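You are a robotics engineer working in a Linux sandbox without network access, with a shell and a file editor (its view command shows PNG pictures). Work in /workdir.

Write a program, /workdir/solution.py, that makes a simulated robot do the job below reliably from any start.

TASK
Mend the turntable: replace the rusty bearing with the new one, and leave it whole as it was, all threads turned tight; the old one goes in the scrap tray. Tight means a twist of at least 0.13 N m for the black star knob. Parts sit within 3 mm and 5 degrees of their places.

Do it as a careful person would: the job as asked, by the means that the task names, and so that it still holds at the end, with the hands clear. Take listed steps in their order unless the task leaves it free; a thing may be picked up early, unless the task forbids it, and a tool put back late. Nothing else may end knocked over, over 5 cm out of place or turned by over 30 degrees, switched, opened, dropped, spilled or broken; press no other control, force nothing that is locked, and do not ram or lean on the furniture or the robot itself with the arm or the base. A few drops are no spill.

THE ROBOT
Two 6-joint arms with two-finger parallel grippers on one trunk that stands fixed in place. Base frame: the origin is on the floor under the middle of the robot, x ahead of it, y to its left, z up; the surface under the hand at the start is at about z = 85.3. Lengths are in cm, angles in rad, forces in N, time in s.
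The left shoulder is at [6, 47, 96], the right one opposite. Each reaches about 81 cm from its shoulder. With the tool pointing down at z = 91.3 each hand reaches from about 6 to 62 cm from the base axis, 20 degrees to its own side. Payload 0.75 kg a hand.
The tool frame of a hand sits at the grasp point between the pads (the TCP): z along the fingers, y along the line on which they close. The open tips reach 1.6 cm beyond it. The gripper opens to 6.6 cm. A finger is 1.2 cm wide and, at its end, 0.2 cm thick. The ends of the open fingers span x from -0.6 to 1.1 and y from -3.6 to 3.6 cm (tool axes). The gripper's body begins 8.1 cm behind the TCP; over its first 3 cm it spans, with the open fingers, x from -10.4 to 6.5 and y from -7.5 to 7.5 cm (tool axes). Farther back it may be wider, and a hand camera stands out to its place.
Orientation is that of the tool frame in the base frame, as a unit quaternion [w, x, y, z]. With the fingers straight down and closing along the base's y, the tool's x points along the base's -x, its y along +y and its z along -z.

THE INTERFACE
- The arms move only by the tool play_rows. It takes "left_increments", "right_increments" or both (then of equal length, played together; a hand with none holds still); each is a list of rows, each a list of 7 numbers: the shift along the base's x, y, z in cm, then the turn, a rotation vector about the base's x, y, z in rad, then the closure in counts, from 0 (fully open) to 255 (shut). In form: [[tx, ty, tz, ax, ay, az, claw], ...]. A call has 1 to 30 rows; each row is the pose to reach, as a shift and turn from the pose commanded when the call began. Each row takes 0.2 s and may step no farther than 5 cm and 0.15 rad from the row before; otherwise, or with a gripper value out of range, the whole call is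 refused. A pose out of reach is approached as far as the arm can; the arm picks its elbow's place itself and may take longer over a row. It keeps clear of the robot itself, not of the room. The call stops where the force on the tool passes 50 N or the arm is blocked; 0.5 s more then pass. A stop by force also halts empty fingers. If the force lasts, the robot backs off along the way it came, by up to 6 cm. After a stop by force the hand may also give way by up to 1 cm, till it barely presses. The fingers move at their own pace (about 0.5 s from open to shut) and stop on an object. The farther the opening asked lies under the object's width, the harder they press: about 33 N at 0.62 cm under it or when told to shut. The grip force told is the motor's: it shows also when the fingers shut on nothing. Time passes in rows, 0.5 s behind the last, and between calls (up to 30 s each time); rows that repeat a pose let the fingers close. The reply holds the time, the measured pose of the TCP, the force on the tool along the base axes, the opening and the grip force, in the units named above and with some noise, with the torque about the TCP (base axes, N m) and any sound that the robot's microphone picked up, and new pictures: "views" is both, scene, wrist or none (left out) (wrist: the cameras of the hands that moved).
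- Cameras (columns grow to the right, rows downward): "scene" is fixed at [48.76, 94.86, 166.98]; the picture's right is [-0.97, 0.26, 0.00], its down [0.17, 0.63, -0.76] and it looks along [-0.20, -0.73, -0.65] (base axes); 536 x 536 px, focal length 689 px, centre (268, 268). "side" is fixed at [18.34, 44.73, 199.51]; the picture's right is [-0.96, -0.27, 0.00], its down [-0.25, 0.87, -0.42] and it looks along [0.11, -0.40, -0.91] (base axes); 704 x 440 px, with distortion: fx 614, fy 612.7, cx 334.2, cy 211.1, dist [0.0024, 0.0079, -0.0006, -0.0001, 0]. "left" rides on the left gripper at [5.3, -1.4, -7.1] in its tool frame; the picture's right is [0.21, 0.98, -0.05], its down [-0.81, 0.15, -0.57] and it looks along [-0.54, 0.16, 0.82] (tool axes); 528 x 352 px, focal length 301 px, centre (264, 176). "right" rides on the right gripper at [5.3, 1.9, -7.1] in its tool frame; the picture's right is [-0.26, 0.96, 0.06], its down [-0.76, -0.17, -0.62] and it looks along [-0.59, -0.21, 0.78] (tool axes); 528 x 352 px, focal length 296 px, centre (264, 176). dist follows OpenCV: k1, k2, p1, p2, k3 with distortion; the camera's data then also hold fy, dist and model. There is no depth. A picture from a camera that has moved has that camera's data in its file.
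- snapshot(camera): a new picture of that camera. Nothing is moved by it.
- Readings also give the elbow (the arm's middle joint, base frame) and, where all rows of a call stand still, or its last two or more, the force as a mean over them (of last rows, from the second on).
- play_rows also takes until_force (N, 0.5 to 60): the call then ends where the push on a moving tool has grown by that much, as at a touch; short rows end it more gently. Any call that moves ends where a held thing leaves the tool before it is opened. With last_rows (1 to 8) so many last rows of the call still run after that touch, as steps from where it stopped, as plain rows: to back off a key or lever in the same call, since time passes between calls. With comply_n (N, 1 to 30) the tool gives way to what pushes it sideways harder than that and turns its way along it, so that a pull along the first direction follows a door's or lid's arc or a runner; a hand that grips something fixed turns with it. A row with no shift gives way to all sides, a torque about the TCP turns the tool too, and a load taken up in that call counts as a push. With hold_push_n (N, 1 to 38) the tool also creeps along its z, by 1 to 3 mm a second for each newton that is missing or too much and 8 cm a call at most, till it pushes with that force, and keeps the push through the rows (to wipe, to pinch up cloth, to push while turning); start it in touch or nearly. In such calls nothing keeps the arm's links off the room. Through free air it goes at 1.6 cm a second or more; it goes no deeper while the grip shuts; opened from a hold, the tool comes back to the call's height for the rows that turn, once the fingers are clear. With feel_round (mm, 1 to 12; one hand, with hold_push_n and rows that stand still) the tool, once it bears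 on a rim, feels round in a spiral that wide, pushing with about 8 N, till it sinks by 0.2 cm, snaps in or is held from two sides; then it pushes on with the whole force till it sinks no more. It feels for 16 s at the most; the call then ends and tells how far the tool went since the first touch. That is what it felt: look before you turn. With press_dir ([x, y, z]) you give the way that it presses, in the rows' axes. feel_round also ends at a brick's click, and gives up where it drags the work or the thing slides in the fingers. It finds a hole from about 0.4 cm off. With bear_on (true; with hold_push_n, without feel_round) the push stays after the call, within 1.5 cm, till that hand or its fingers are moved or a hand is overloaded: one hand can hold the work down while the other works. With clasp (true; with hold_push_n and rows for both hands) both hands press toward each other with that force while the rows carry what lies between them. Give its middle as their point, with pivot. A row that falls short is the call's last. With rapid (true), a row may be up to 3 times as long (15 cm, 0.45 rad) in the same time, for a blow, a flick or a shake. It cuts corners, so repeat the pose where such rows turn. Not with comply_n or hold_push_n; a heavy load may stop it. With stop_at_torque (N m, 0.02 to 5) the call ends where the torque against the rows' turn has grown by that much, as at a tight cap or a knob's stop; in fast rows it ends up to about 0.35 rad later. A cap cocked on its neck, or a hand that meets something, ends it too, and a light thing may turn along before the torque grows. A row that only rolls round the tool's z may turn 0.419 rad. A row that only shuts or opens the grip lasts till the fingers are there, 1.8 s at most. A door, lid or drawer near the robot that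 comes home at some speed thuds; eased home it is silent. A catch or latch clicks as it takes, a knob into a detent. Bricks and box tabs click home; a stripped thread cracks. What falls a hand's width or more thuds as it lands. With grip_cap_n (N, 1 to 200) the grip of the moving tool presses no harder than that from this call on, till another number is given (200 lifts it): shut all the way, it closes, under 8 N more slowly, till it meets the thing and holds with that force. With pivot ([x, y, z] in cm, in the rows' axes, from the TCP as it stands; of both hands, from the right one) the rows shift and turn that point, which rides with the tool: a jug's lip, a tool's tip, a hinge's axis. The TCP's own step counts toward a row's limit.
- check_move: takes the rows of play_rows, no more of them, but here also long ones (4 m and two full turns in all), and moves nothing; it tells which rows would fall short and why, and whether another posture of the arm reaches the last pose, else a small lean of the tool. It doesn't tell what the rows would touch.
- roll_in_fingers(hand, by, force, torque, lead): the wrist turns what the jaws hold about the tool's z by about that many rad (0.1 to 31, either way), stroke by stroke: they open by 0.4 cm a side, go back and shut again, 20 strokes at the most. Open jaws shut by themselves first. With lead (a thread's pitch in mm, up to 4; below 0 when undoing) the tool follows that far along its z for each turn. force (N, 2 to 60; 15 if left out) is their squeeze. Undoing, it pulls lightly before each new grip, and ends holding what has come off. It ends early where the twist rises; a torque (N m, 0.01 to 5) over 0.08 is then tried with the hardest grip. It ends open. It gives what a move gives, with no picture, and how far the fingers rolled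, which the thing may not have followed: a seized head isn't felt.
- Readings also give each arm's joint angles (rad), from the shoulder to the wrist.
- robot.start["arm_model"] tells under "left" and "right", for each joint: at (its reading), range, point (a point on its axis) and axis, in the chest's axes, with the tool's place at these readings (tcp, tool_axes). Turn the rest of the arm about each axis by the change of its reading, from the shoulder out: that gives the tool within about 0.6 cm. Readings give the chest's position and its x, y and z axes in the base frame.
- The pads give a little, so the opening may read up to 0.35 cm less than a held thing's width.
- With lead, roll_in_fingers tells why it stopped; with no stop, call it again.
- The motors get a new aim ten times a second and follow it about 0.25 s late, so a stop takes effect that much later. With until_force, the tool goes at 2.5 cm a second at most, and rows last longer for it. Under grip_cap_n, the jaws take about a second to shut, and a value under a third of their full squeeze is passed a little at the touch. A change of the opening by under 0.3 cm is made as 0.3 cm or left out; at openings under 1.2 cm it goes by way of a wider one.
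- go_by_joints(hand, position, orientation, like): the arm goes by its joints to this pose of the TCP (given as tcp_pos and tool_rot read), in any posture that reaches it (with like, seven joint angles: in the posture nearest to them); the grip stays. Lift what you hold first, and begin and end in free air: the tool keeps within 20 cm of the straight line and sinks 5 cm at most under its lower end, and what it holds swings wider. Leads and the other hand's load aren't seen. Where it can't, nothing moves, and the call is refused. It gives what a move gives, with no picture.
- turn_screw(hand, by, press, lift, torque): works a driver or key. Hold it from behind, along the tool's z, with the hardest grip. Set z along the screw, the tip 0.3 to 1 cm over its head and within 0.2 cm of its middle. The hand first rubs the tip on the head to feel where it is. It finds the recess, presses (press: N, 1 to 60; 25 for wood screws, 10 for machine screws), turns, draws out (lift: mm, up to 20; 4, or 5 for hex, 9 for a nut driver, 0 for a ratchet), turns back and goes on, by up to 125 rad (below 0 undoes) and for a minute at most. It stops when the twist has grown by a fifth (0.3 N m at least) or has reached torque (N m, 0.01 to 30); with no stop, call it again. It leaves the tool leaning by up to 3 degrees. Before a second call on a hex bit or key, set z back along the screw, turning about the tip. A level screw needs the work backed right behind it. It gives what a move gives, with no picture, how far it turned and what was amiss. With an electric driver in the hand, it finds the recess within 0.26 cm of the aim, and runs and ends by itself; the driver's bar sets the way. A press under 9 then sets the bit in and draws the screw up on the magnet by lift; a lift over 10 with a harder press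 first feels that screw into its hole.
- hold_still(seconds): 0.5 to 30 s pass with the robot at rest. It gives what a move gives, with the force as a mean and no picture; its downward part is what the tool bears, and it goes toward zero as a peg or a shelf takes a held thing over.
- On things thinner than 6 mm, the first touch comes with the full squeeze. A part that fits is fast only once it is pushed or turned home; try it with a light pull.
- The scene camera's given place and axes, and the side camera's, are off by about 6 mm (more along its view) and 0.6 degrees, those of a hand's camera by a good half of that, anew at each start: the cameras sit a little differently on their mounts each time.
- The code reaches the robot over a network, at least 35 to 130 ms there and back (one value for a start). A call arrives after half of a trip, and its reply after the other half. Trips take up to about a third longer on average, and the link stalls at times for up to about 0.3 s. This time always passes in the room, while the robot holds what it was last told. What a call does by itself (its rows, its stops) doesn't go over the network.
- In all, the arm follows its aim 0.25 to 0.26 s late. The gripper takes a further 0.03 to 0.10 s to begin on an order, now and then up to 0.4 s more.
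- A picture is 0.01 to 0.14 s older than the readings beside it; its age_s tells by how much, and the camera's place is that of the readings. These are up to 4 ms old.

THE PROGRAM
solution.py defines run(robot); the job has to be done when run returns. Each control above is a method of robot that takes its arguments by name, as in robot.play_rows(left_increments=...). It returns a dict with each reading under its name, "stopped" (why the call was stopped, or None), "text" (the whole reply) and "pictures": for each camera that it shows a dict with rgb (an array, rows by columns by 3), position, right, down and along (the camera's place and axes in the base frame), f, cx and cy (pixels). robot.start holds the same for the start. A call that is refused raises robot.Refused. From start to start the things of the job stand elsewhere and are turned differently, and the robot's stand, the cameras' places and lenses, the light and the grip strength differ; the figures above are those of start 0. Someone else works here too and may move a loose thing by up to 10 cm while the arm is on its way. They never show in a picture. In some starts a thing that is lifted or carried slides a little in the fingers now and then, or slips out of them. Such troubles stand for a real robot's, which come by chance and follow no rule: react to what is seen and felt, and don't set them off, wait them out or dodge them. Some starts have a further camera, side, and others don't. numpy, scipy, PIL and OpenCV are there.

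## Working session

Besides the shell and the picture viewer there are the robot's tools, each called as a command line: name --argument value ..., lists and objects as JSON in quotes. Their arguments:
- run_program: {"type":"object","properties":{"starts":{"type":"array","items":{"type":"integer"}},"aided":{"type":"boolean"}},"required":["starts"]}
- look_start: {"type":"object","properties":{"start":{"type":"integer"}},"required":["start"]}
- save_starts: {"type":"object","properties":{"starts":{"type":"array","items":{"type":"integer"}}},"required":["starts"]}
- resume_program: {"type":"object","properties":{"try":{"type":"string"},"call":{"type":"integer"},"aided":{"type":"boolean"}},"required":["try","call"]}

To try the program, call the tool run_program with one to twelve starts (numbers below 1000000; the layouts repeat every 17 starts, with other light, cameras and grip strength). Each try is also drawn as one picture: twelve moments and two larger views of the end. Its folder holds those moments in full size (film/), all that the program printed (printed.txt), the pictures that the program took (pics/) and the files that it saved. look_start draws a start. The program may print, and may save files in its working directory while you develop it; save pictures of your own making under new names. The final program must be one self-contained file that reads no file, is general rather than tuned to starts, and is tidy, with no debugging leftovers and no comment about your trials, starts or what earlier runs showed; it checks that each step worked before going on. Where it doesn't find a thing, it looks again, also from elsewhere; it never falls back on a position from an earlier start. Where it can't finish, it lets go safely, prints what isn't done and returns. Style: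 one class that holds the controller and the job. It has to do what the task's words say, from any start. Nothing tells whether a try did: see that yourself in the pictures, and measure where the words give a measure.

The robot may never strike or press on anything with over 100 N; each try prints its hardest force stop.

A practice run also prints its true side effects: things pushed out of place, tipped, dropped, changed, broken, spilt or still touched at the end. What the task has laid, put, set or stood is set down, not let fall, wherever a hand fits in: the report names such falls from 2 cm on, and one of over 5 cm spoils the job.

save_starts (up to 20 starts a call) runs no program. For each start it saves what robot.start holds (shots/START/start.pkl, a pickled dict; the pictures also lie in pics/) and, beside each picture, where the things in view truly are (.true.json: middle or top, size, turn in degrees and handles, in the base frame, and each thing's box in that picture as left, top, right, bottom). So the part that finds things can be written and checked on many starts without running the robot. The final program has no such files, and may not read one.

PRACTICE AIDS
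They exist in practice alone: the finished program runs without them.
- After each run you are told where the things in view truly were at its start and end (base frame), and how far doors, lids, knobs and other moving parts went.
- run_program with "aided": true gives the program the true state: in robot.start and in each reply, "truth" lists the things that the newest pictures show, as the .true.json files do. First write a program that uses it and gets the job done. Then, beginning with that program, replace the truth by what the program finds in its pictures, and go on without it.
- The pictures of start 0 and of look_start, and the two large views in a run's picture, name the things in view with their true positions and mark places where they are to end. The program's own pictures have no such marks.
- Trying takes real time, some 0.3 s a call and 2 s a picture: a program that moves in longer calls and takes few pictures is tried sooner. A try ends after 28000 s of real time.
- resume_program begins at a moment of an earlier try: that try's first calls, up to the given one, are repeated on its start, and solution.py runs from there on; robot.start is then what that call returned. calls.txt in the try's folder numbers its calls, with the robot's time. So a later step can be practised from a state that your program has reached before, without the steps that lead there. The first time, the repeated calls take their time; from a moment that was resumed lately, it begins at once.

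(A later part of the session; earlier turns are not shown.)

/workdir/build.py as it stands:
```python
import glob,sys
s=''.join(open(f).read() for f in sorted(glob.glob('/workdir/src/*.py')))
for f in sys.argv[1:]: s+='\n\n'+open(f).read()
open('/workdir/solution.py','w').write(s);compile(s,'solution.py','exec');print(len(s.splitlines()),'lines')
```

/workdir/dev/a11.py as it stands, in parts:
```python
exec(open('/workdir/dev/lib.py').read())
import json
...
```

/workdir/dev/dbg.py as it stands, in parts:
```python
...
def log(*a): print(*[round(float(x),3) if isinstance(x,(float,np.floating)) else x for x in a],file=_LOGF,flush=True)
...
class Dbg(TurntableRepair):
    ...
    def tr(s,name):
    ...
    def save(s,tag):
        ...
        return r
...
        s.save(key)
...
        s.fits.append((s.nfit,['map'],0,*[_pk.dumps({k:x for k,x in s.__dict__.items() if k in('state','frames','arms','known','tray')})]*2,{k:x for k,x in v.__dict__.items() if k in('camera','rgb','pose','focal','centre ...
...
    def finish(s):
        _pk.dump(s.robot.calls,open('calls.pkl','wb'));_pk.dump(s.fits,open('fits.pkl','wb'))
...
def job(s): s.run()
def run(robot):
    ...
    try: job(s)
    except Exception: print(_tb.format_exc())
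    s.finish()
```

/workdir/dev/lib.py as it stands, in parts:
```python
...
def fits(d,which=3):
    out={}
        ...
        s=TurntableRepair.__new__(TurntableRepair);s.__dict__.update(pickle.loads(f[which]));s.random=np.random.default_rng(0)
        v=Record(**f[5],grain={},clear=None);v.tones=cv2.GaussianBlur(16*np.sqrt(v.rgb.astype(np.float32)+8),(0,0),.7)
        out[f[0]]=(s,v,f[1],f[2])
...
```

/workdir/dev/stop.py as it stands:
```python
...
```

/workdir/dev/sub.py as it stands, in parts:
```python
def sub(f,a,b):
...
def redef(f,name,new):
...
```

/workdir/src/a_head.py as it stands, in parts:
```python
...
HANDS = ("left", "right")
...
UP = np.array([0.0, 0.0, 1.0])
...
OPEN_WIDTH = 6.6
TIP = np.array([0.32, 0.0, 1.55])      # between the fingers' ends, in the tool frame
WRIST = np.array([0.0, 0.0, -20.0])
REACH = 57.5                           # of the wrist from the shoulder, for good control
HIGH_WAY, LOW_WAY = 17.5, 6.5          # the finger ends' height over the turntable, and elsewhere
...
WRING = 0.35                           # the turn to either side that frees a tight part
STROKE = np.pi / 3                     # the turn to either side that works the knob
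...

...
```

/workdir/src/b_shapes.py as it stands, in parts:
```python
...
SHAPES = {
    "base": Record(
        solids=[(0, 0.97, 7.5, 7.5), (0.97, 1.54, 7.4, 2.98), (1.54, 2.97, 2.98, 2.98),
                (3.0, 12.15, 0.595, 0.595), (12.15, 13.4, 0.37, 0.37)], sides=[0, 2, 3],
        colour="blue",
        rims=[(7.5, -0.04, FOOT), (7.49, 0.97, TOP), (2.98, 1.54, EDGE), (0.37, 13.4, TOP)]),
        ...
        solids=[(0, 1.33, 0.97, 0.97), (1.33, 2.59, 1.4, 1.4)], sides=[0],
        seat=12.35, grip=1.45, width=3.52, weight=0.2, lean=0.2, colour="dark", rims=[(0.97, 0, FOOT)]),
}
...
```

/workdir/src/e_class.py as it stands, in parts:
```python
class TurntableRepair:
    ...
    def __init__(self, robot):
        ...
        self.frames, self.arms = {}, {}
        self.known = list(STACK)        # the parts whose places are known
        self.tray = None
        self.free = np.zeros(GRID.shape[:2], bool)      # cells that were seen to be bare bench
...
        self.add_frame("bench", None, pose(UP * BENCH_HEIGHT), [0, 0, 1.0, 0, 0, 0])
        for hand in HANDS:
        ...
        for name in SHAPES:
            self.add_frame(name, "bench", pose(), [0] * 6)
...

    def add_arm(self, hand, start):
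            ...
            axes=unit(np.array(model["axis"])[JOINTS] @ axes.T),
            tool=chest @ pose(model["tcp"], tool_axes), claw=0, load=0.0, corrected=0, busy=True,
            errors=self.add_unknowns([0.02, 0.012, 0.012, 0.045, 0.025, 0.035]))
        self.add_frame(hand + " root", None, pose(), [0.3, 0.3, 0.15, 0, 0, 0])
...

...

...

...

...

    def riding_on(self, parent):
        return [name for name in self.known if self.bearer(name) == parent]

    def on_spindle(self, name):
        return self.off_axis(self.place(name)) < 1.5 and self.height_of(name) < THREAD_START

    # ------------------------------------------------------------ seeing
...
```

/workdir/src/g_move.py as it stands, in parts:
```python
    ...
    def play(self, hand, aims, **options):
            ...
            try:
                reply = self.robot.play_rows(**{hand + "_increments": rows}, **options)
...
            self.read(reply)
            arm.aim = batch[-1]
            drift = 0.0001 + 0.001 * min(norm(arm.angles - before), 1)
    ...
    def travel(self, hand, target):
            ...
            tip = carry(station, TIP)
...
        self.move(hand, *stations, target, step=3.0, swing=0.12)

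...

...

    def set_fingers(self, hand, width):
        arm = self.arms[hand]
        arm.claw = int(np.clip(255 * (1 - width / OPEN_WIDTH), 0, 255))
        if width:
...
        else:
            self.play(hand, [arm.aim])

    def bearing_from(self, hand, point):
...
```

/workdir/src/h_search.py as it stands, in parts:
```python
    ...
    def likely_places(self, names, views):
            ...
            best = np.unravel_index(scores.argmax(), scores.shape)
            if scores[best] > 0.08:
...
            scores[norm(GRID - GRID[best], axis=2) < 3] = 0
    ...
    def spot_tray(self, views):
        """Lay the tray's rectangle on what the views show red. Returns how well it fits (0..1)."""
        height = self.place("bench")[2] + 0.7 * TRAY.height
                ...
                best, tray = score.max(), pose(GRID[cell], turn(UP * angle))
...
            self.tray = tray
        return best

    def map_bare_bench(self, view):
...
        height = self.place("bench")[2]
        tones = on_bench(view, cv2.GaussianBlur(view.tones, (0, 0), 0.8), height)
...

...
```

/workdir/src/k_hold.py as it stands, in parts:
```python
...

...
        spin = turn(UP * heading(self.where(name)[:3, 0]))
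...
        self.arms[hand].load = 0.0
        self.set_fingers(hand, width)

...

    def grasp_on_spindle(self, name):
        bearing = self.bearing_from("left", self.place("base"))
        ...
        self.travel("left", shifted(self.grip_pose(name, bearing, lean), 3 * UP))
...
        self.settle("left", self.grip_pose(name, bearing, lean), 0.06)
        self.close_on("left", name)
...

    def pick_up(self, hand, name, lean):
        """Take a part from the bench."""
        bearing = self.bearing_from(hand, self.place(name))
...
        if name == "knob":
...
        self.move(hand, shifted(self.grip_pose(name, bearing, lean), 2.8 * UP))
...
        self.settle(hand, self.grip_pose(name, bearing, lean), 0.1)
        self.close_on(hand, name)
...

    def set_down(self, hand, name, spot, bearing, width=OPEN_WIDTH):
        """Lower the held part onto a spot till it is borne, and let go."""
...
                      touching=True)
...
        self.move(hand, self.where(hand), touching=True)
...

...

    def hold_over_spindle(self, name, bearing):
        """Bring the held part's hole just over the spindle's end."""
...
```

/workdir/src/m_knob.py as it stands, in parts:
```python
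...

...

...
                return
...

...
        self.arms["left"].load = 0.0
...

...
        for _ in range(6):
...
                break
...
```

```bash
cd /workdir && ls src && python3 - <<'E'
exec(open('dev/sub.py').read())
redef('src/h_search.py','map_bare_bench','''
    def map_bare_bench(self, view):
        """Note the plain stretches that a view shows joined to what is known to be bench."""
        height = self.place("bench")[2]
        tones = on_bench(view, cv2.GaussianBlur(view.tones, (0, 0), 0.8), height)
        tones = cv2.medianBlur(tones, 5)
        slopes = [cv2.Sobel(tones, -1, *order) / 8 for order in ((1, 0), (0, 1))]
        edges = norm(np.dstack([slope - cv2.blur(slope, (7, 7)) for slope in slopes]), axis=2)
        usable = self.clear_pixels(view) * (1 - colour_mask(view, "dark"))
        plain = (edges < 1.8) & (on_bench(view, usable, height) > 0.99)
        _, patches = cv2.connectedComponents((room_in(plain) > 1.2).astype(np.uint8))
        votes = np.bincount(patches[self.free | (self.off_axis(GRID) < 12)], minlength=2)
        bare = np.isin(patches, np.flatnonzero(votes[1:] > 60) + 1).astype(np.uint8)
        self.free |= plain & (cv2.dilate(bare, np.ones((11, 11))) > 0)

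    def free_spot(self, name, hands):
        """A place with room for a part and the fingers, which all these hands reach well."""
        radius = self.radius_of(name)
        room = np.minimum(room_in(self.free & ~self.taken) + 0.7, outside_tray(self.tray, GRID))
        for other in set(self.riding_on("bench")) - {name}:
            distance = norm((GRID - self.place(other))[..., :2], axis=2)
            room = np.minimum(room, distance - max(self.radius_of(other), 3.7))
        overhang = self.place("base")[0] - self.radius_of("base") - (GRID[..., 0] - radius)
        cost = (5 * np.maximum(max(radius + 1.5, 5.2) - room, 0) + 0.1 * self.off_axis(GRID)
                + np.maximum(overhang, 0))
        for hand in hands:
            shoulder = self.arms[hand].points[1]
            distance = norm((GRID - shoulder)[..., :2], axis=2)
            gap = self.arm_gap(hand, GRID)
            cost += 0.3 * np.maximum(np.abs(distance - 48) - 6, 0) + np.maximum(18 - gap, 0)
            cost[(distance > REACH - 1 - WRIST[2] * np.sin(SHAPES[name].lean)) | (gap < 10)] = np.inf
        cost[room < radius + 0.8] = np.inf
        if np.isinf(cost.min()):
            raise Trouble("there is no room for the " + name)
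        return GRID[np.unravel_index(cost.argmin(), cost.shape)] + self.place("bench")
''')
sub('src/h_search.py','places.append(np.r_[GRID[best][:2], scores[best]])','places.append(GRID[best])')
sub('src/h_search.py','scores[best] > 0.02','scores[best] > 0.08')
sub('src/h_search.py','''        if best > 0.5:
            self.tray = tray
        return best
''','''        if best > 0.3:
            self.tray = tray
        return best
''')
sub('src/h_search.py','Returns whether it fits.','Returns how well it fits (0..1).')
sub('src/e_class.py','''bare bench
''','''bare bench
        self.taken = self.free.copy()                   # cells that a touch has shown not to be
''')
sub('src/e_class.py','''    def riding_on(''','''    def arm_gap(self, hand, points):
        """How far from the spindle, seen from above, an arm passes that reaches to the points."""
        shoulder = self.arms[hand].points[1]
        ways = (points - shoulder) * [1, 1, 0]
        shares = np.clip(ways @ (self.place("base") - shoulder) / (ways ** 2).sum(-1), 0, 1)
        return self.off_axis(shoulder + ways * shares[..., None])

    def radius_of(self, name):
        return self.scale * max(solid[2] for solid in SHAPES[name].solids)

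    def bearer(self, name):
        """What bears a part: the bench, the base or a hand."""
        return self.frames[name].parent

    def riding_on(''')
sub('src/e_class.py','if self.frames[name].parent == parent]','if self.bearer(name) == parent]')
sub('src/e_class.py','self.height_of(name) < SPINDLE_END\n','self.height_of(name) < THREAD_START\n')
sub('src/g_move.py','''            nearest = self.off_axis(np.linspace(shoulder, tip, 30)).min()
            height = self.on_axis(np.interp(nearest, [15, 22], [HIGH_WAY, LOW_WAY]))[2]
            stations.append(shifted(station, UP * max(height - tip[2], 0)))
''','''            height = np.interp(self.arm_gap(hand, tip), [12, 20], [HIGH_WAY, LOW_WAY])
            stations.append(shifted(station, UP * max((self.on_axis(height) - tip)[2], 0)))
''')
sub('src/g_move.py','''    def set_fingers(''','''    def hover(self, hand, point, back, height, lean, aside=0.0):
        """Bring a hand to where its camera looks at a point from some way back and above."""
        bearing = self.bearing_from(hand, point) + aside
        back = min(back, norm((point - self.arms[hand].points[1])[:2]) - 22)
        self.travel(hand, tool_pose(point - back * level(bearing) + height * UP, bearing, lean))

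    def rest(self, hand):
        """Take a hand out of the other one's way."""
        shoulder = self.arms[hand].points[1]
        bearing = -0.3 * np.sign(shoulder[1])
        tip = shoulder * [1, 1, 0] + 34 * level(bearing) + self.place("bench") + 22 * UP
        self.travel(hand, tool_pose(tip, bearing, 0.25))

    def set_fingers(''')
sub('src/g_move.py','''            reply = self.robot.play_rows(**{hand + "_increments": rows}, **options)
''','''            try:
                reply = self.robot.play_rows(**{hand + "_increments": rows}, **options)
            except self.robot.Refused as refusal:
                raise Trouble("a move was refused: %s" % refusal) from refusal
''')
redef('src/k_hold.py','release','''
    def release(self, hand, name, parent, place, width=OPEN_WIDTH):
        """Open the fingers on a part that now rests at a place of the bench or the base."""
        spin = turn(UP * heading(self.where(name)[:3, 0]))
        self.put_frame(name, parent, pose(place, spin), SHIFTS[parent])
        self.arms[hand].load = 0.0
        self.set_fingers(hand, width)

    def rise(self, hand, height):
        self.move(hand, shifted(self.where(hand), height * UP), step=0.8)
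''')
sub('src/k_hold.py','''        self.see_turntable()
''','''        self.see(name, HANDS)
''')
sub('src/k_hold.py','''                self.see_held("left", name, HANDS)
            if stalls''','''                self.see(name, HANDS)
            if stalls''')
redef('src/k_hold.py','pick_up','''
    def pick_up(self, hand, name, lean):
        """Take a part from the bench."""
        bearing = self.bearing_from(hand, self.place(name))
        lean = self.lean_for(hand, self.place(name) + 3 * UP, bearing, lean)
        self.hover(hand, self.place(name), 3, 8, min(lean, 0.4))
        self.see(name, [hand])
        if name == "knob":
            bearing = self.knob_bearing(bearing)
        self.move(hand, shifted(self.grip_pose(name, bearing, lean), 2.8 * UP))
        self.see(name, [hand])
        self.settle(hand, self.grip_pose(name, bearing, lean), 0.1)
        self.close_on(hand, name)
        self.rise(hand, 1.5)
''')
redef('src/k_hold.py','set_down','''
    def set_down(self, hand, name, spot, bearing, width=OPEN_WIDTH):
        """Lower the held part onto a spot till it is borne, and let go."""
        self.travel(hand, self.carry_pose(hand, name, spot + 4 * UP, bearing))
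        self.see(name, [hand])
        self.move(hand, self.carry_pose(hand, name, spot + 0.7 * UP, bearing), step=0.8)
        if self.place(name)[2] < spot[2] + 1.1:
            self.move(hand, self.carry_pose(hand, name, spot - 0.7 * UP, bearing), step=0.35,
                      touching=True)
        if abs(self.place(name)[2] - spot[2]) > 0.45:
            self.taken |= norm((GRID - spot)[..., :2], axis=2) < self.radius_of(name) + 2
            raise Trouble("the %s did not come down on a level place" % name)
        place = np.r_[self.place(name)[:2], spot[2]] - self.place("bench")
        self.move(hand, self.where(hand), touching=True)
        self.release(hand, name, "bench", place, width)
        self.rise(hand, 3.5)

    def park(self, hand, name, takers):
        spot = self.free_spot(name, takers)
        self.set_down(hand, name, spot, self.bearing_from(hand, spot))
''')
s=open('src/k_hold.py').read().replace('self.see_held("left", name, HANDS)','self.see(name, HANDS)');open('src/k_hold.py','w').write(s)
s=open('src/m_knob.py').read()
s=s[:s.index('    def open_on_knob')]+'''    def go_to_knob(self, bearing, lean):
        self.travel("left", shifted(self.grip_pose("knob", self.knob_bearing(bearing), lean), 3 * UP))
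        self.see("knob", HANDS)

    def unscrew_knob(self):
        """Turn the knob off its thread, stroke by stroke, and end holding it."""
        first, last, lean = self.stroke_ends()
        self.go_to_knob(first + 0.5, lean)
        for stroke in range(MOST_STROKES):
            height = self.height_of("knob") + PITCH / 3
            self.grasp_knob(first if stroke else first + 0.5, lean)
            self.turn_knob(last, swing=0.13 if stroke else 0.07)
            if height > THREAD_START - 0.25 and self.knob_is_loose():
                return
            self.release("left", "knob", "base", height * UP, KNOB_OPENING)
            if stroke % 3 == 0:
                self.see("knob", ["left"])
        raise Trouble("the knob does not come off")

    def start_knob(self):
        """Set the held knob on the spindle's end and turn it till its thread holds."""
        last, first, _ = self.stroke_ends()
        self.hold_over_spindle("knob", first)
        inside = self.on_axis(THREAD_START - 0.3)
        self.move("left", self.carry_pose("left", "knob", inside, first), step=0.3, touching=True)
        self.arms["left"].load = -2.0
        self.turn_knob(last)
        self.arms["left"].load = 0.0
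        if self.knob_is_loose():
            raise Trouble("the knob's thread has not caught")
        self.release("left", "knob", "base", self.height_of("knob") * UP, KNOB_OPENING)

    def tightening_stroke(self, last):
        """Turn the held knob clockwise toward a bearing. Returns whether it has come tight."""
        arm = self.arms["left"]
        near_home = self.height_of("knob") < SHAPES["knob"].seat + 0.13
        swing, torque = (0.045, 0.25) if near_home else (0.13, 0.6)
        for _ in range(6):
            stopped = self.turn_knob(last, swing=swing, stop_at_torque=torque)
            if not stopped and arm.twist < TIGHT / 2:
                break
            for _ in range(3):
                self.turn_knob(self.bearing_of("left") - 0.065)
                if arm.twist > TIGHT:
                    return True
            if wrapped(self.bearing_of("left") - last) < 0.1:
                break
        return False

    def tighten_knob(self):
        last, first, lean = self.stroke_ends()
        for stroke in range(MOST_STROKES):
            if stroke % 3 == 0:
                self.see("knob", ["left"])
            height = self.height_of("knob") - PITCH / 3
            self.grasp_knob(first - 0.3, lean)
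            tight = self.tightening_stroke(last)
            self.release("left", "knob", "base", height * UP, KNOB_OPENING)
            if tight:
                return self.rise("left", 3.5)
        raise Trouble("the knob does not come tight")

'''
open('src/m_knob.py','w').write(s)
sub('src/a_head.py','''works the knob
''','''works the knob
MOST_STROKES = 36
KNOB_OPENING = 5.6
TIGHT = 0.4                            # N m as read: 0.13 and a margin for the joints' friction

# How far a part may have shifted and turned unseen, by what bears it.
IN_HAND = (0.1, 0.03, 0.1, 0.01, 0.04, 0.01)
SHIFTS = {"bench": (0.3, 0.3, 0.01, 0, 0, 0.05), "base": (0.01, 0.01, 0.07, 0, 0, 0.05),
          "left": IN_HAND, "right": IN_HAND}
''')
sub('src/b_shapes.py','seat=12.3,','seat=12.35,')
sub('src/g_move.py','''        self.play(hand, [arm.aim])
''','''        if width:
            sag, friction = joint_lag(arm, arm.angles)
            self.play(hand, [arm.angles + sag + np.clip(arm.aim - arm.angles - sag, -friction, friction)])
        else:
            self.play(hand, [arm.aim])
''')
E
cat > src/i_watch.py <<'E'
    # ------------------------------------------------------------ keeping track

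    def stack_on(self, name):
        """A part and the round parts that it bears."""
        return [name] + [other for other in SHAPES if self.bearer(other) == name and other != "knob"]

    def find_knob_spin(self, view):
        frame, step = self.frames["knob"], pose(rotation=turn(UP * 2 * np.pi / STAR.lobes / 12))
        trials = []
        for _ in range(12):
            frame.local = frame.local @ step
            outline = self.outline(view, ["knob"], alone=True)
            trials.append((edge_match(view, outline.pixels[None], outline.normals, 3.0).mean(),
                           frame.local))
        frame.local = max(trials, key=lambda trial: trial[0])[1]

    def track(self, view, names):
        """Fit things where they should be, or else a little farther off."""
        share = self.fit(view, names, 0.6)
        if share == 0:
            before = self.covariance.copy()
            self.doubt(names[0], 3.5 * np.array(SHIFTS[self.bearer(names[0])]))
            share = self.fit(view, names, 0.5)
            if not share:
                self.covariance = before
        return share

    def see(self, name, cameras):
        """Measure a part anew, and the turntable with it if that is where the part is."""
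        bearer, shares, base_shares = self.bearer(name), [], []
        self.doubt(name, SHIFTS[bearer])
        self.doubt("base", [0.1, 0.1, 0, 0, 0, 0])
        for camera in cameras:
            view = self.look(camera)
            if self.off_axis(self.place(name)) < 5:
                others = [other for other in self.stack_on("base") if other != name]
                base_shares.append(self.track(view, others))
            shares.append(self.track(view, [name]))
        if 0 in base_shares and not any(base_shares):
            self.known.remove("base")
            raise Trouble("the turntable is not where it was")
        if not any(shares):
            if bearer not in HANDS:
                self.known.remove(name)
            raise Trouble("the %s is not where it was" % name)

    def lookouts(self, hand, near):
        """Points along the bench for a hand to look at, nearest first."""
        shoulder = self.arms[hand].points[1] * [1, 1, 0] + self.place("bench")
        points = shoulder + [[36, side * np.sign(shoulder[1]), 0] for side in (10, -10, -30, -48)]
        return sorted(points, key=lambda point: norm(point - near))

    def confirm(self, hand, names, place, views):
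        """Take a close look at a place where a part seems to be."""
        self.put_frame(names[0], "bench", pose(place), [1.2, 1.2, 0, 0, 0, 0.05])
        self.known += names
        found = False
        try:
            for view in views:
                self.fit(view, names, 0.6)
            self.hover(hand, self.place(names[0]), *((17, 25, 0) if "base" in names else (5, 11, 0.1)))
            view = self.look(hand)
            if "knob" in names:
                self.fit(view, names, 0.3)
                self.find_knob_spin(view)
                self.doubt("knob", SHIFTS["bench"])
            found = self.fit(view, names, 0.55)
        finally:
            if not found:
                del self.known[-len(names):]
        return found

    def find(self, name, hand):
        """Search the bench for a part: from where the hand is, then from elsewhere."""
        names, shoulder = self.stack_on(name), self.arms[hand].points[1]
        self.known = [other for other in self.known if other not in names]
        for point in [None] + self.lookouts(hand, self.tip(hand)):
            if point is not None:
                self.hover(hand, point, 17, 25, 0)
            views = [self.look(camera) for camera in self.fixed_cameras + [hand]]
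            places = [place for place in self.likely_places(names, views)
                      if 22 < norm((place - shoulder)[:2]) < 68]
            if any(self.confirm(hand, names, place, views[:-1]) for place in places[:2]):
                return
        raise Trouble("the %s is nowhere to be seen" % name)

    def find_tray(self):
        """Find the tray in the fixed cameras or from the right hand, and look at it closely."""
        for point in [None] + self.lookouts("right", self.place("base")):
            if point is not None:
                self.hover("right", point, 17, 25, 0)
            if self.spot_tray([self.look(camera) for camera in self.fixed_cameras + ["right"]]) > 0.3:
                self.hover("right", self.tray[:3, 3] + self.place("bench"), 7, 14, 0.1)
                view = self.look("right")
                if self.spot_tray([view]) > 0.55:
                    return self.map_bare_bench(view)
        raise Trouble("the scrap tray is nowhere to be seen")

E
cat > src/p_job.py <<'E'
    # ------------------------------------------------------------ the job

    def watch_spindle(self):
        """Have the right hand's camera look at the spindle from the side."""
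        if abs(self.off_axis(self.tip("right")) - 18) > 2.5 or self.arms["right"].busy:
            self.hover("right", self.place("base"), 18, 13, 0.7)
            self.arms["right"].busy = False

    def calibrate(self, name):
        """Look at the turntable from several sides, which also measures the arms' errors."""
        for hand, *station in [("right", 22, 20, 0.3), ("right", 18, 13, 0.7),
                               ("left", 11, 19, 0, -0.7), ("left", 12, 12, 0.5), ("left", 7, 20, 0.1)]:
            self.hover(hand, self.place(name), *station)
            view = self.look(hand)
            self.fit(view, [hand])
            if not self.track(view, self.stack_on(name)):
                self.known.remove(name)
                raise Trouble("the turntable is not where it seemed to be")
            self.map_bare_bench(view)
        self.find_knob_spin(view)
        self.fit(view, ["knob"])

    def survey(self, name):
        """Find the tray and the bare stretches of the bench."""
        self.find_tray()
        for point in self.lookouts("left", self.place(name))[:2]:
            self.hover("left", point, 14, 24, 0)
            self.map_bare_bench(self.look("left"))
        for camera in self.fixed_cameras:
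            self.map_bare_bench(self.look(camera))

    def take_off(self, name, takers=("left",)):
        """Take a part off the spindle and set it on the bench."""
        if self.bearer(name) == "base":
            self.watch_spindle()
            if name == "knob":
                self.unscrew_knob()
            else:
                self.grasp_on_spindle(name)
        if self.bearer(name) == "left":
            if self.on_spindle(name):
                self.slide(name, SPINDLE_END + 0.3)
            if "right" in takers:
                self.rest("right")
            self.park("left", name, takers)

    def scrap(self, name):
        """Pass a part to the right hand by way of the bench, and set it into the tray."""
        self.take_off(name, HANDS)
        self.rest("left")
        self.arms["right"].busy = True
        if self.bearer(name) == "bench":
            self.pick_up("right", name, 0.25)
        self.find_tray()
        spot = self.tray[:3, 3] + self.place("bench") + TRAY.floor * UP
        radial = self.bearing_from("right", spot)
        bearing = radial + wrapped(heading(self.tray[:3, 1]) - radial, np.pi)
        self.set_down("right", name, spot, bearing, self.arms["right"].width + 1.0)
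        self.find_tray()
        self.see(name, ["right"])
        if outside_tray(self.tray, self.place(name)) > -2:
            raise Trouble("the %s is not in the tray" % name)

    def put_on(self, name):
        """Put a part on the spindle and bring it down to its seat."""
        shape, again = SHAPES[name], self.bearer(name) == "base"
        self.watch_spindle()
        if again:
            self.grasp_on_spindle(name)
        elif self.bearer(name) == "bench":
            bearing = self.bearing_from("left", self.place("base"))
            self.pick_up("left", name, self.lean_for("left", self.on_axis(HIGH_WAY), bearing, shape.lean))
        if not self.on_spindle(name):
            self.put_on_spindle(name)
        self.slide(name, shape.seat, firmness=12.0 * again)
        self.move("left", self.where("left"), touching=True)
        self.release("left", name, "base", (shape.seat + 0.05) * UP)
        self.rise("left", 3.0)
        self.check_seat(name)

    def screw_on(self, name):
        self.watch_spindle()
        _, first, lean = self.stroke_ends()
        if self.bearer(name) == "base":
            self.go_to_knob(first - 0.3, lean)
        else:
            if self.bearer(name) == "bench":
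                self.pick_up("left", name, lean)
            self.start_knob()
        self.tighten_knob()
        self.check_seat(name)

    def check_seat(self, name):
        self.see(name, HANDS)
        if self.height_of(name) > SHAPES[name].seat + 0.13:
            raise Trouble("the %s is not down on its seat" % name)

    def attempt(self, step, name):
        """Do a step; after a trouble, take it up again from how things then are."""
        for tries_left in reversed(range(6)):
            try:
                for hand, arm in self.arms.items():
                    if arm.claw and not self.riding_on(hand):
                        arm.load = 0.0
                        self.set_fingers(hand, OPEN_WIDTH)
                for part in ("base", name):
                    if part not in self.known:
                        self.find(part, "left")
                return step(name)
            except Trouble as trouble:
                if not tries_left:
                    raise
                print("Trying again, as %s." % trouble)

    def clear_hands(self):
        """Set down whatever is still held and take both hands away."""
        for hand in HANDS:
            try:
                for name in self.riding_on(hand):
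                    if not self.on_spindle(name):
                        self.park(hand, name, [hand])
                        continue
                    if name != "knob":
                        self.slide(name, SHAPES[name].seat)
                    self.release(hand, name, "base", self.height_of(name) * UP)
                self.rest(hand)
            except Trouble as trouble:
                print("The %s hand could not be taken clear, as %s." % (hand, trouble))

    def run(self):
        for hand in HANDS:
            self.fit(make_view(hand, self.robot.start["pictures"][hand]), [hand])
        steps = ([(self.calibrate, "base", "measure the turntable's %s"),
                  (self.survey, "new bearing", "find the tray and the %s")]
                 + [(self.take_off, name, "take off the %s") for name in STACK[:0:-1]]
                 + [(self.scrap, STACK[0], "put the %s in the scrap tray")]
                 + [(self.put_on, name, "put on the %s") for name in ["new bearing"] + STACK[1:-1]]
                 + [(self.screw_on, "knob", "screw the %s tight")])
        try:
            while steps:
                self.attempt(*steps[0][:2])
                steps.pop(0)
            print("The turntable is mended and the rusty bearing is in the scrap tray.")
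        except Trouble as trouble:
            print("Stopped, as %s. Not done: %s."
                  % (trouble, "; ".join(words % name for _, name, words in steps)))
        self.clear_hands()

E
python3 - <<'E'
exec(open('/workdir/dev/sub.py').read())
sub('src/e_class.py','''            self.add_frame(name, "bench", pose(), [0] * 6)
''','''            self.add_frame(name, "bench", pose(), [0] * 6)
        for name in STACK:
            self.put_frame(name, "base", pose(SHAPES[name].seat * UP), [0.01, 0.01, 0, 0, 0, 0])
        self.doubt("knob", [0.02, 0.02, 0.2, 0, 0, 0.1])
''')
sub('src/e_class.py','self.known = []                 #','self.known = list(STACK)        #')
sub('src/e_class.py','corrected=0,\n','corrected=0, busy=True,\n')
sub('dev/dbg.py','''    def finish(s):''','''    def attempt(s,step,name):
        key=step.__name__+' '+name;s.done=getattr(s,'done',[])
        if key in s.done: return
        s.save(key)
        if STOP and key==STOP: raise SystemError('stop')
        super().attempt(step,name);s.done.append(key)
    def map_bare_bench(s,v):
        super().map_bare_bench(v);s.nfit+=1
        s.fits.append((s.nfit,['map'],0,*[_pk.dumps({k:x for k,x in s.__dict__.items() if k in('state','frames','arms','known','tray')})]*2,{k:x for k,x in v.__dict__.items() if k in('camera','rgb','pose','focal','centre','distortion')}))
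    def spot_tray(s,V):
        r=super().spot_tray(V);t=s.tr('tray');log(' tray',r,s.tray is not None and (s.tray[:2,3],round(np.degrees(heading(s.tray[:3,0])))),t and (t.p,t.yaw));return r
    def free_spot(s,n,h):
        p=super().free_spot(n,h);log(' spot',n,p);return p
    def finish(s):''')
sub('dev/dbg.py','CK=None\n','''CK=None;STOP=None
_print=print
def print(*a,**k):
    _print(*a,**k)
    if 'file' not in k: _print('PRINT',*a,file=_LOGF,flush=True)
''')
sub('dev/lib.py','grain={})','grain={},clear=None)')
E
cat > dev/mvlog.py <<'E'
_mv=Dbg.move
def mv(s,hand,*t,**k):
    r=_mv(s,hand,*t,**k);H=s.riding_on(hand);az=s.bearing_from(hand,s.tip(hand));B=np.array([level(az),level(az+np.pi/2),UP]);e=B@(s.tip(hand)-carry(t[-1],TIP))
    if k.get('touching') and H:
        n=H[0];a,b=s.tr(n),s.tr('base')
        log('T%d'%s.robot.n,n[:6],'z %.2f'%s.height_of(n),'L %.1f'%s.arms[hand].load,len(t),e,np.round(B[:2]@s.where(n)[:3,2]*1e3),*([a.p[2],a.tilt,b.p,b.yaw] if a and b else []),*(['tw %.2f lag %.3f w %.2f'%(s.arms[hand].twist,difference(t[-1],s.where(hand))[5],s.arms[hand].width),a and a.yaw] if n=='knob' else []))
    elif norm(e)>.7: log('OFF%d'%s.robot.n,hand,e,s.arms[hand].angles)
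    return r
Dbg.move=mv
E
cat > sm.py <<'E'
import sys,glob,re
# short summary of runs: sm.py 017
for d in sorted(glob.glob('/workdir/runs/%s*'%sys.argv[1])):
    try: L=open(d+'/dbg.txt').read().splitlines()
    except Exception: print(d[14:],open(d+'/printed.txt').read()[:600]);continue
    print('##',d[14:],' '.join('%s:%s'%(l.split()[2],l.split()[4][:4]) for l in L if l.startswith('== CK')))
    bad=[l.split()[1]+':'+l.split()[3][0]+':'+l.split()[4] for l in L if re.match(r' fit \d+ @\d+ \w+ [a-z+ ]+ 0 ',l)]
    if bad: print('  failed fits',len(bad),' '.join(bad[:14]))
    for l in [l for l in L if l.startswith(('PRINT','OFF')) or l.startswith('  !!') and 'torque' not in l][:int(sys.argv[2]) if len(sys.argv)>2 else 8]: print('  ',l[:150])
    p=open(d+'/printed.txt').read()
    if 'Traceback' in p and 'SystemError: stop' not in p: print(p[-500:])
E
echo "STOP='take_off knob'" > dev/stop.py; python3 build.py dev/dbg.py dev/mvlog.py dev/stop.py
```

```text
a_head.py
b_shapes.py
c_geom.py
e_class.py
g_move.py
h_search.py
i_watch.py
k_hold.py
m_knob.py
z_run.py
1497 lines
```

run_program --starts '[1,4]' --aided true

```text
start 1: the program ran to its end; ended at 33 s after 31 calls; force stops 0; side effects: none; picture: runs/017_start1/film.png
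truly, at the start (base frame, cm): turntable base middle [42.5, 11.1, 91.3], turned -86.0 degrees; new bearing middle [36.3, 27.8, 85.8], turned 36.0 degrees; aluminium turntable disc middle [42.5, 11.1, 91.9], turned -86.0 degrees; centring cone middle [42.5, 11.1, 94.1], turned -86.0 degrees; brass collar middle [42.5, 11.1, 95.8], turned -86.0 degrees; black star knob middle [42.5, 11.1, 98.1], turned -163.0 degrees; scrap top [48.3, -13.5, 85.4], turned -100.0 degrees; scrap tray middle [48.3, -13.5, 86.3], turned -100.0 degrees; second bench drawer middle [44.3, -13.4, 71.1], slid to 0.0 (shut 0.0, open 36.0); pen cap middle [68.7, 22.4, 89.5], turned 90.0 degrees
truly, at the end (base frame, cm): turntable base middle [42.5, 11.1, 91.3], turned -86.0 degrees; new bearing middle [36.3, 27.8, 85.8], turned 36.0 degrees; aluminium turntable disc middle [42.5, 11.1, 91.9], turned -86.0 degrees; centring cone middle [42.5, 11.1, 94.1], turned -86.0 degrees; brass collar middle [42.5, 11.1, 95.8], turned -86.0 degrees; black star knob middle [42.5, 11.1, 98.1], turned -163.0 degrees; scrap top [48.3, -13.5, 85.4], turned -100.0 degrees; scrap tray middle [48.3, -13.5, 86.3], turned -100.0 degrees; second bench drawer middle [44.3, -13.4, 71.1], slid to 0.0 (shut 0.0, open 36.0); blue leg of the angle gauge middle [65.5, -34.4, 86.2], turned to 0.0 degrees (shut 0.0, open 180.0); angle gauge middle [65.3, -34.3, 86.0], turned -110.0 degrees; steel rule middle [71.7, -20.5, 85.1], turned -177.0 degrees; chipping hammer middle [68.3, -46.3, 86.3], turned -24.0 degrees; wire brush middle [83.5, -21.1, 87.0], turned -158.0 degrees; pen cap middle [68.7, 22.4, 89.5], turned 90.0 degrees
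truly, parts that move: second bench drawer slides from 0 (shut) to 360 (open) mm: 0 at the start, 0 to 0 on the way, 0 at the end; first bench drawer slides from 0 (shut) to 360 (open) mm: 0 at the start, 0 to 0 on the way, 0 at the end; blue leg of the angle gauge turns from 0 (shut) to 180 (open) degrees: 0 at the start, 0 to 0 on the way, 0 at the end
Traceback (most recent call last):
  File "solution.py", line 1481, in run
    try: job(s)
         ~~~^^^
  File "solution.py", line 1478, in job
    def job(s): s.run()
                ~~~~~^^
  File "solution.py", line 1404, in run
    self.attempt(*steps[0][:2])
    ~~~~~~~~~~~~^^^^^^^^^^^^^^^
  File "solution.py", line 1462, in attempt
    if STOP and key==STOP: raise SystemError('stop')
                           ^^^^^^^^^^^^^^^^^^^^^^^^^
SystemError: stop

start 4: the program ran to its end; ended at 38 s after 31 calls; force stops 0; side effects: none; picture: runs/017_start4/film.png
truly, at the start (base frame, cm): turntable base middle [37.8, 13.5, 92.0], turned -92.0 degrees; new bearing middle [33.5, 31.5, 85.7], turned 91.0 degrees; aluminium turntable disc middle [37.8, 13.5, 92.6], turned -92.0 degrees; centring cone middle [37.8, 13.5, 95.1], turned -92.0 degrees; brass collar middle [37.8, 13.5, 97.0], turned -92.0 degrees; black star knob middle [37.8, 13.5, 99.3], turned -92.0 degrees; scrap top [34.4, -3.1, 85.3], turned -79.0 degrees; tacked tee joint middle [38.1, -69.7, 89.2], turned -84.0 degrees; scrap tray middle [34.4, -3.1, 86.2], turned -79.0 degrees; chipping hammer middle [62.0, -48.0, 86.2], turned -4.0 degrees; steel welding plate middle [38.8, -77.5, 86.0], turned -92.0 degrees; pen cap middle [65.0, 22.3, 89.3], turned 85.0 degrees; blue leg of the angle gauge middle [60.3, -32.6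, 86.1], turned to 0.0 degrees (shut 0.0, open 180.0); angle gauge middle [60.1, -32.5, 85.9], turned -109.0 degrees
truly, at the end (base frame, cm): turntable base middle [37.8, 13.5, 92.0], turned -92.0 degrees; new bearing middle [33.5, 31.5, 85.7], turned 91.0 degrees; aluminium turntable disc middle [37.8, 13.5, 92.6], turned -92.0 degrees; centring cone middle [37.8, 13.5, 95.1], turned -92.0 degrees; brass collar middle [37.8, 13.5, 97.0], turned -92.0 degrees; black star knob middle [37.8, 13.5, 99.3], turned -92.0 degrees; scrap top [34.4, -3.1, 85.3], turned -79.0 degrees; scrap tray middle [34.4, -3.1, 86.2], turned -79.0 degrees; second bench drawer middle [37.1, -11.1, 70.9], slid to 0.0 (shut 0.0, open 36.0); steel rule middle [60.3, -17.8, 84.9], turned -178.0 degrees; pen cap middle [65.0, 22.3, 89.3], turned 85.0 degrees; angle gauge middle [60.1, -32.5, 85.9], turned -109.0 degrees; blue leg of the angle gauge middle [60.3, -32.6, 86.1], turned to 0.0 degrees (shut 0.0, open 180.0); first bench drawer middle [38.7, 38.3, 70.9], slid to 0.0 (shut 0.0, open 36.0); rusty pry bar middle [66.7, 54.0, 89.4], turned -72.0 degrees
truly, parts that move: blue leg of the angle gauge turns from 0 (shut) to 180 (open) degrees: 0 at the start, 0 to 0 on the way, 0 at the end; first bench drawer slides from 0 (shut) to 360 (open) mm: 0 at the start, 0 to 0 on the way, 0 at the end; second bench drawer slides from 0 (shut) to 360 (open) mm: 0 at the start, 0 to 0 on the way, 0 at the end
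Traceback (most recent call last):
  File "solution.py", line 1481, in run
    try: job(s)
         ~~~^^^
  File "solution.py", line 1478, in job
    def job(s): s.run()
                ~~~~~^^
  File "solution.py", line 1404, in run
    self.attempt(*steps[0][:2])
    ~~~~~~~~~~~~^^^^^^^^^^^^^^^
  File "solution.py", line 1462, in attempt
    if STOP and key==STOP: raise SystemError('stop')
                           ^^^^^^^^^^^^^^^^^^^^^^^^^
SystemError: stop
```

```bash
cd /workdir; python3 sm.py 017; cut -c1-150 runs/017_start1/dbg.txt | head -40
```

```text
## 017_start1 0:base 15:new 31:knob
  failed fits 1 22:s:new
   PRINT Traceback (most recent call last):
## 017_start4 0:base 15:new 31:knob
   PRINT Traceback (most recent call last):
 fit 1 @0 left left 1.0 [ 29.72  19.22 111.79] d [0. 0. 0.] tilt 179.1
 fit 2 @0 right right 1.0 [ 28.39  -5.24 111.7 ] d [0. 0. 0.] tilt 179.1
== CK 0 calibrate base t 0.0
 fit 3 @3 scene stack 0.888 [43.36 10.74 94.98] d [ 0.11 -0.26 -1.12] tilt 0.0 T [42.5 11.1 95.2] 0 age 0
 fit 4 @3 side stack 0.988 [43.17 11.4  94.98] d [-0.2   0.67 -0.01] tilt 0.0 T [42.5 11.1 95.2] 0 age 0
 fit 5 @5 left stack 0.914 [42.92 11.42 94.79] d [-0.25  0.01 -0.18] tilt 0.0 T [42.5 11.1 95.2] 0 age 0
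 fit 6 @7 right right 1.0 [ 31.09  -7.25 105.85] d [-0.  0. -0.] tilt 163.1
 fit 7 @7 right stack 0.933 [42.84 11.43 94.64] d [-0.09  0.01 -0.15] tilt 0.0 T [42.5 11.1 95.2] 0 age 0
 fit 9 @9 right right 0.981 [33.   -4.51 99.28] d [-0.01  0.   -0.  ] tilt 139.5
 fit 10 @9 right stack 0.928 [42.53 11.23 95.07] d [-0.31 -0.19  0.44] tilt 0.0 T [42.5 11.1 95.2] 0 age 0
 fit 12 @11 left left 1.0 [ 41.49  21.93 105.29] d [ 0.   -0.01  0.  ] tilt 179.8
 fit 13 @11 left stack 0.945 [42.59 11.21 95.1 ] d [ 0.06 -0.02  0.03] tilt 0.0 T [42.5 11.1 95.2] 0 age 0
 fit 15 @13 left left 1.0 [33.83 19.83 98.72] d [ 0. -0. -0.] tilt 150.9
 fit 16 @13 left stack 0.945 [42.58 11.16 95.29] d [-0.01 -0.05  0.19] tilt 0.0 T [42.5 11.1 95.2] 0 age 0
 fit 18 @15 left left 1.0 [ 37.65  16.13 106.72] d [-0.   -0.01 -0.  ] tilt 174.5
 fit 19 @15 left stack 0.91 [42.58 11.18 95.27] d [-0.01  0.02 -0.02] tilt 0.0 T [42.5 11.1 95.2] 0 age 0
 fit 21 @15 left knob 0.919 [42.58 11.17 96.9 ] d [-0.   -0.01  0.18] tilt 0.0 T [42.5 11.1 96.8] 0 age 0
== CK 15 survey new bearing t 19.0
 fit 22 @18 scene new be 0 [36.25 27.75 85.16] d [0. 0. 0.] tilt 0.0 T [36.3 27.8 85. ] 0 age 0
 fit 23 @18 side new be None [36.25 27.75 85.16] d [0. 0. 0.] tilt 0.0 T [36.3 27.8 85. ] 0 age 0
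 fit 24 @20 left new be 0.705 [36.37 27.9  85.17] d [0.12 0.15 0.  ] tilt 0.0 T [36.3 27.8 85. ] 0 age 0
 tray 0.952 (array([ 48.5, -13.5]), 80) (array([ 48.3, -13.5,  85. ]), -100.0)
 tray 0.826 (array([ 48.25, -13.25]), 80) (array([ 48.3, -13.5,  85. ]), -100.0)
== CK 31 take_off knob t 33.0
PRINT Traceback (most recent call last):
  File "solution.py", line 1481, in run
    try: job(s)
         ~~~^^^
  File "solution.py", line 1478, in job
    def job(s): s.run()
                ~~~~~^^
  File "solution.py", line 1404, in run
    self.attempt(*steps[0][:2])
    ~~~~~~~~~~~~^^^^^^^^^^^^^^^
  File "solution.py", line 1462, in attempt
    if STOP and key==STOP: raise SystemError('stop')
                           ^^^^^^^^^^^^^^^^^^^^^^^^^
SystemError: stop
```

```bash
cd /workdir && sed -i 's/    except Exception: print(_tb.format_exc())/    except SystemError: pass\n    except Exception: print(_tb.format_exc()[-700:])/' dev/dbg.py && python3 build.py dev/dbg.py dev/mvlog.py
```

```text
1495 lines
```

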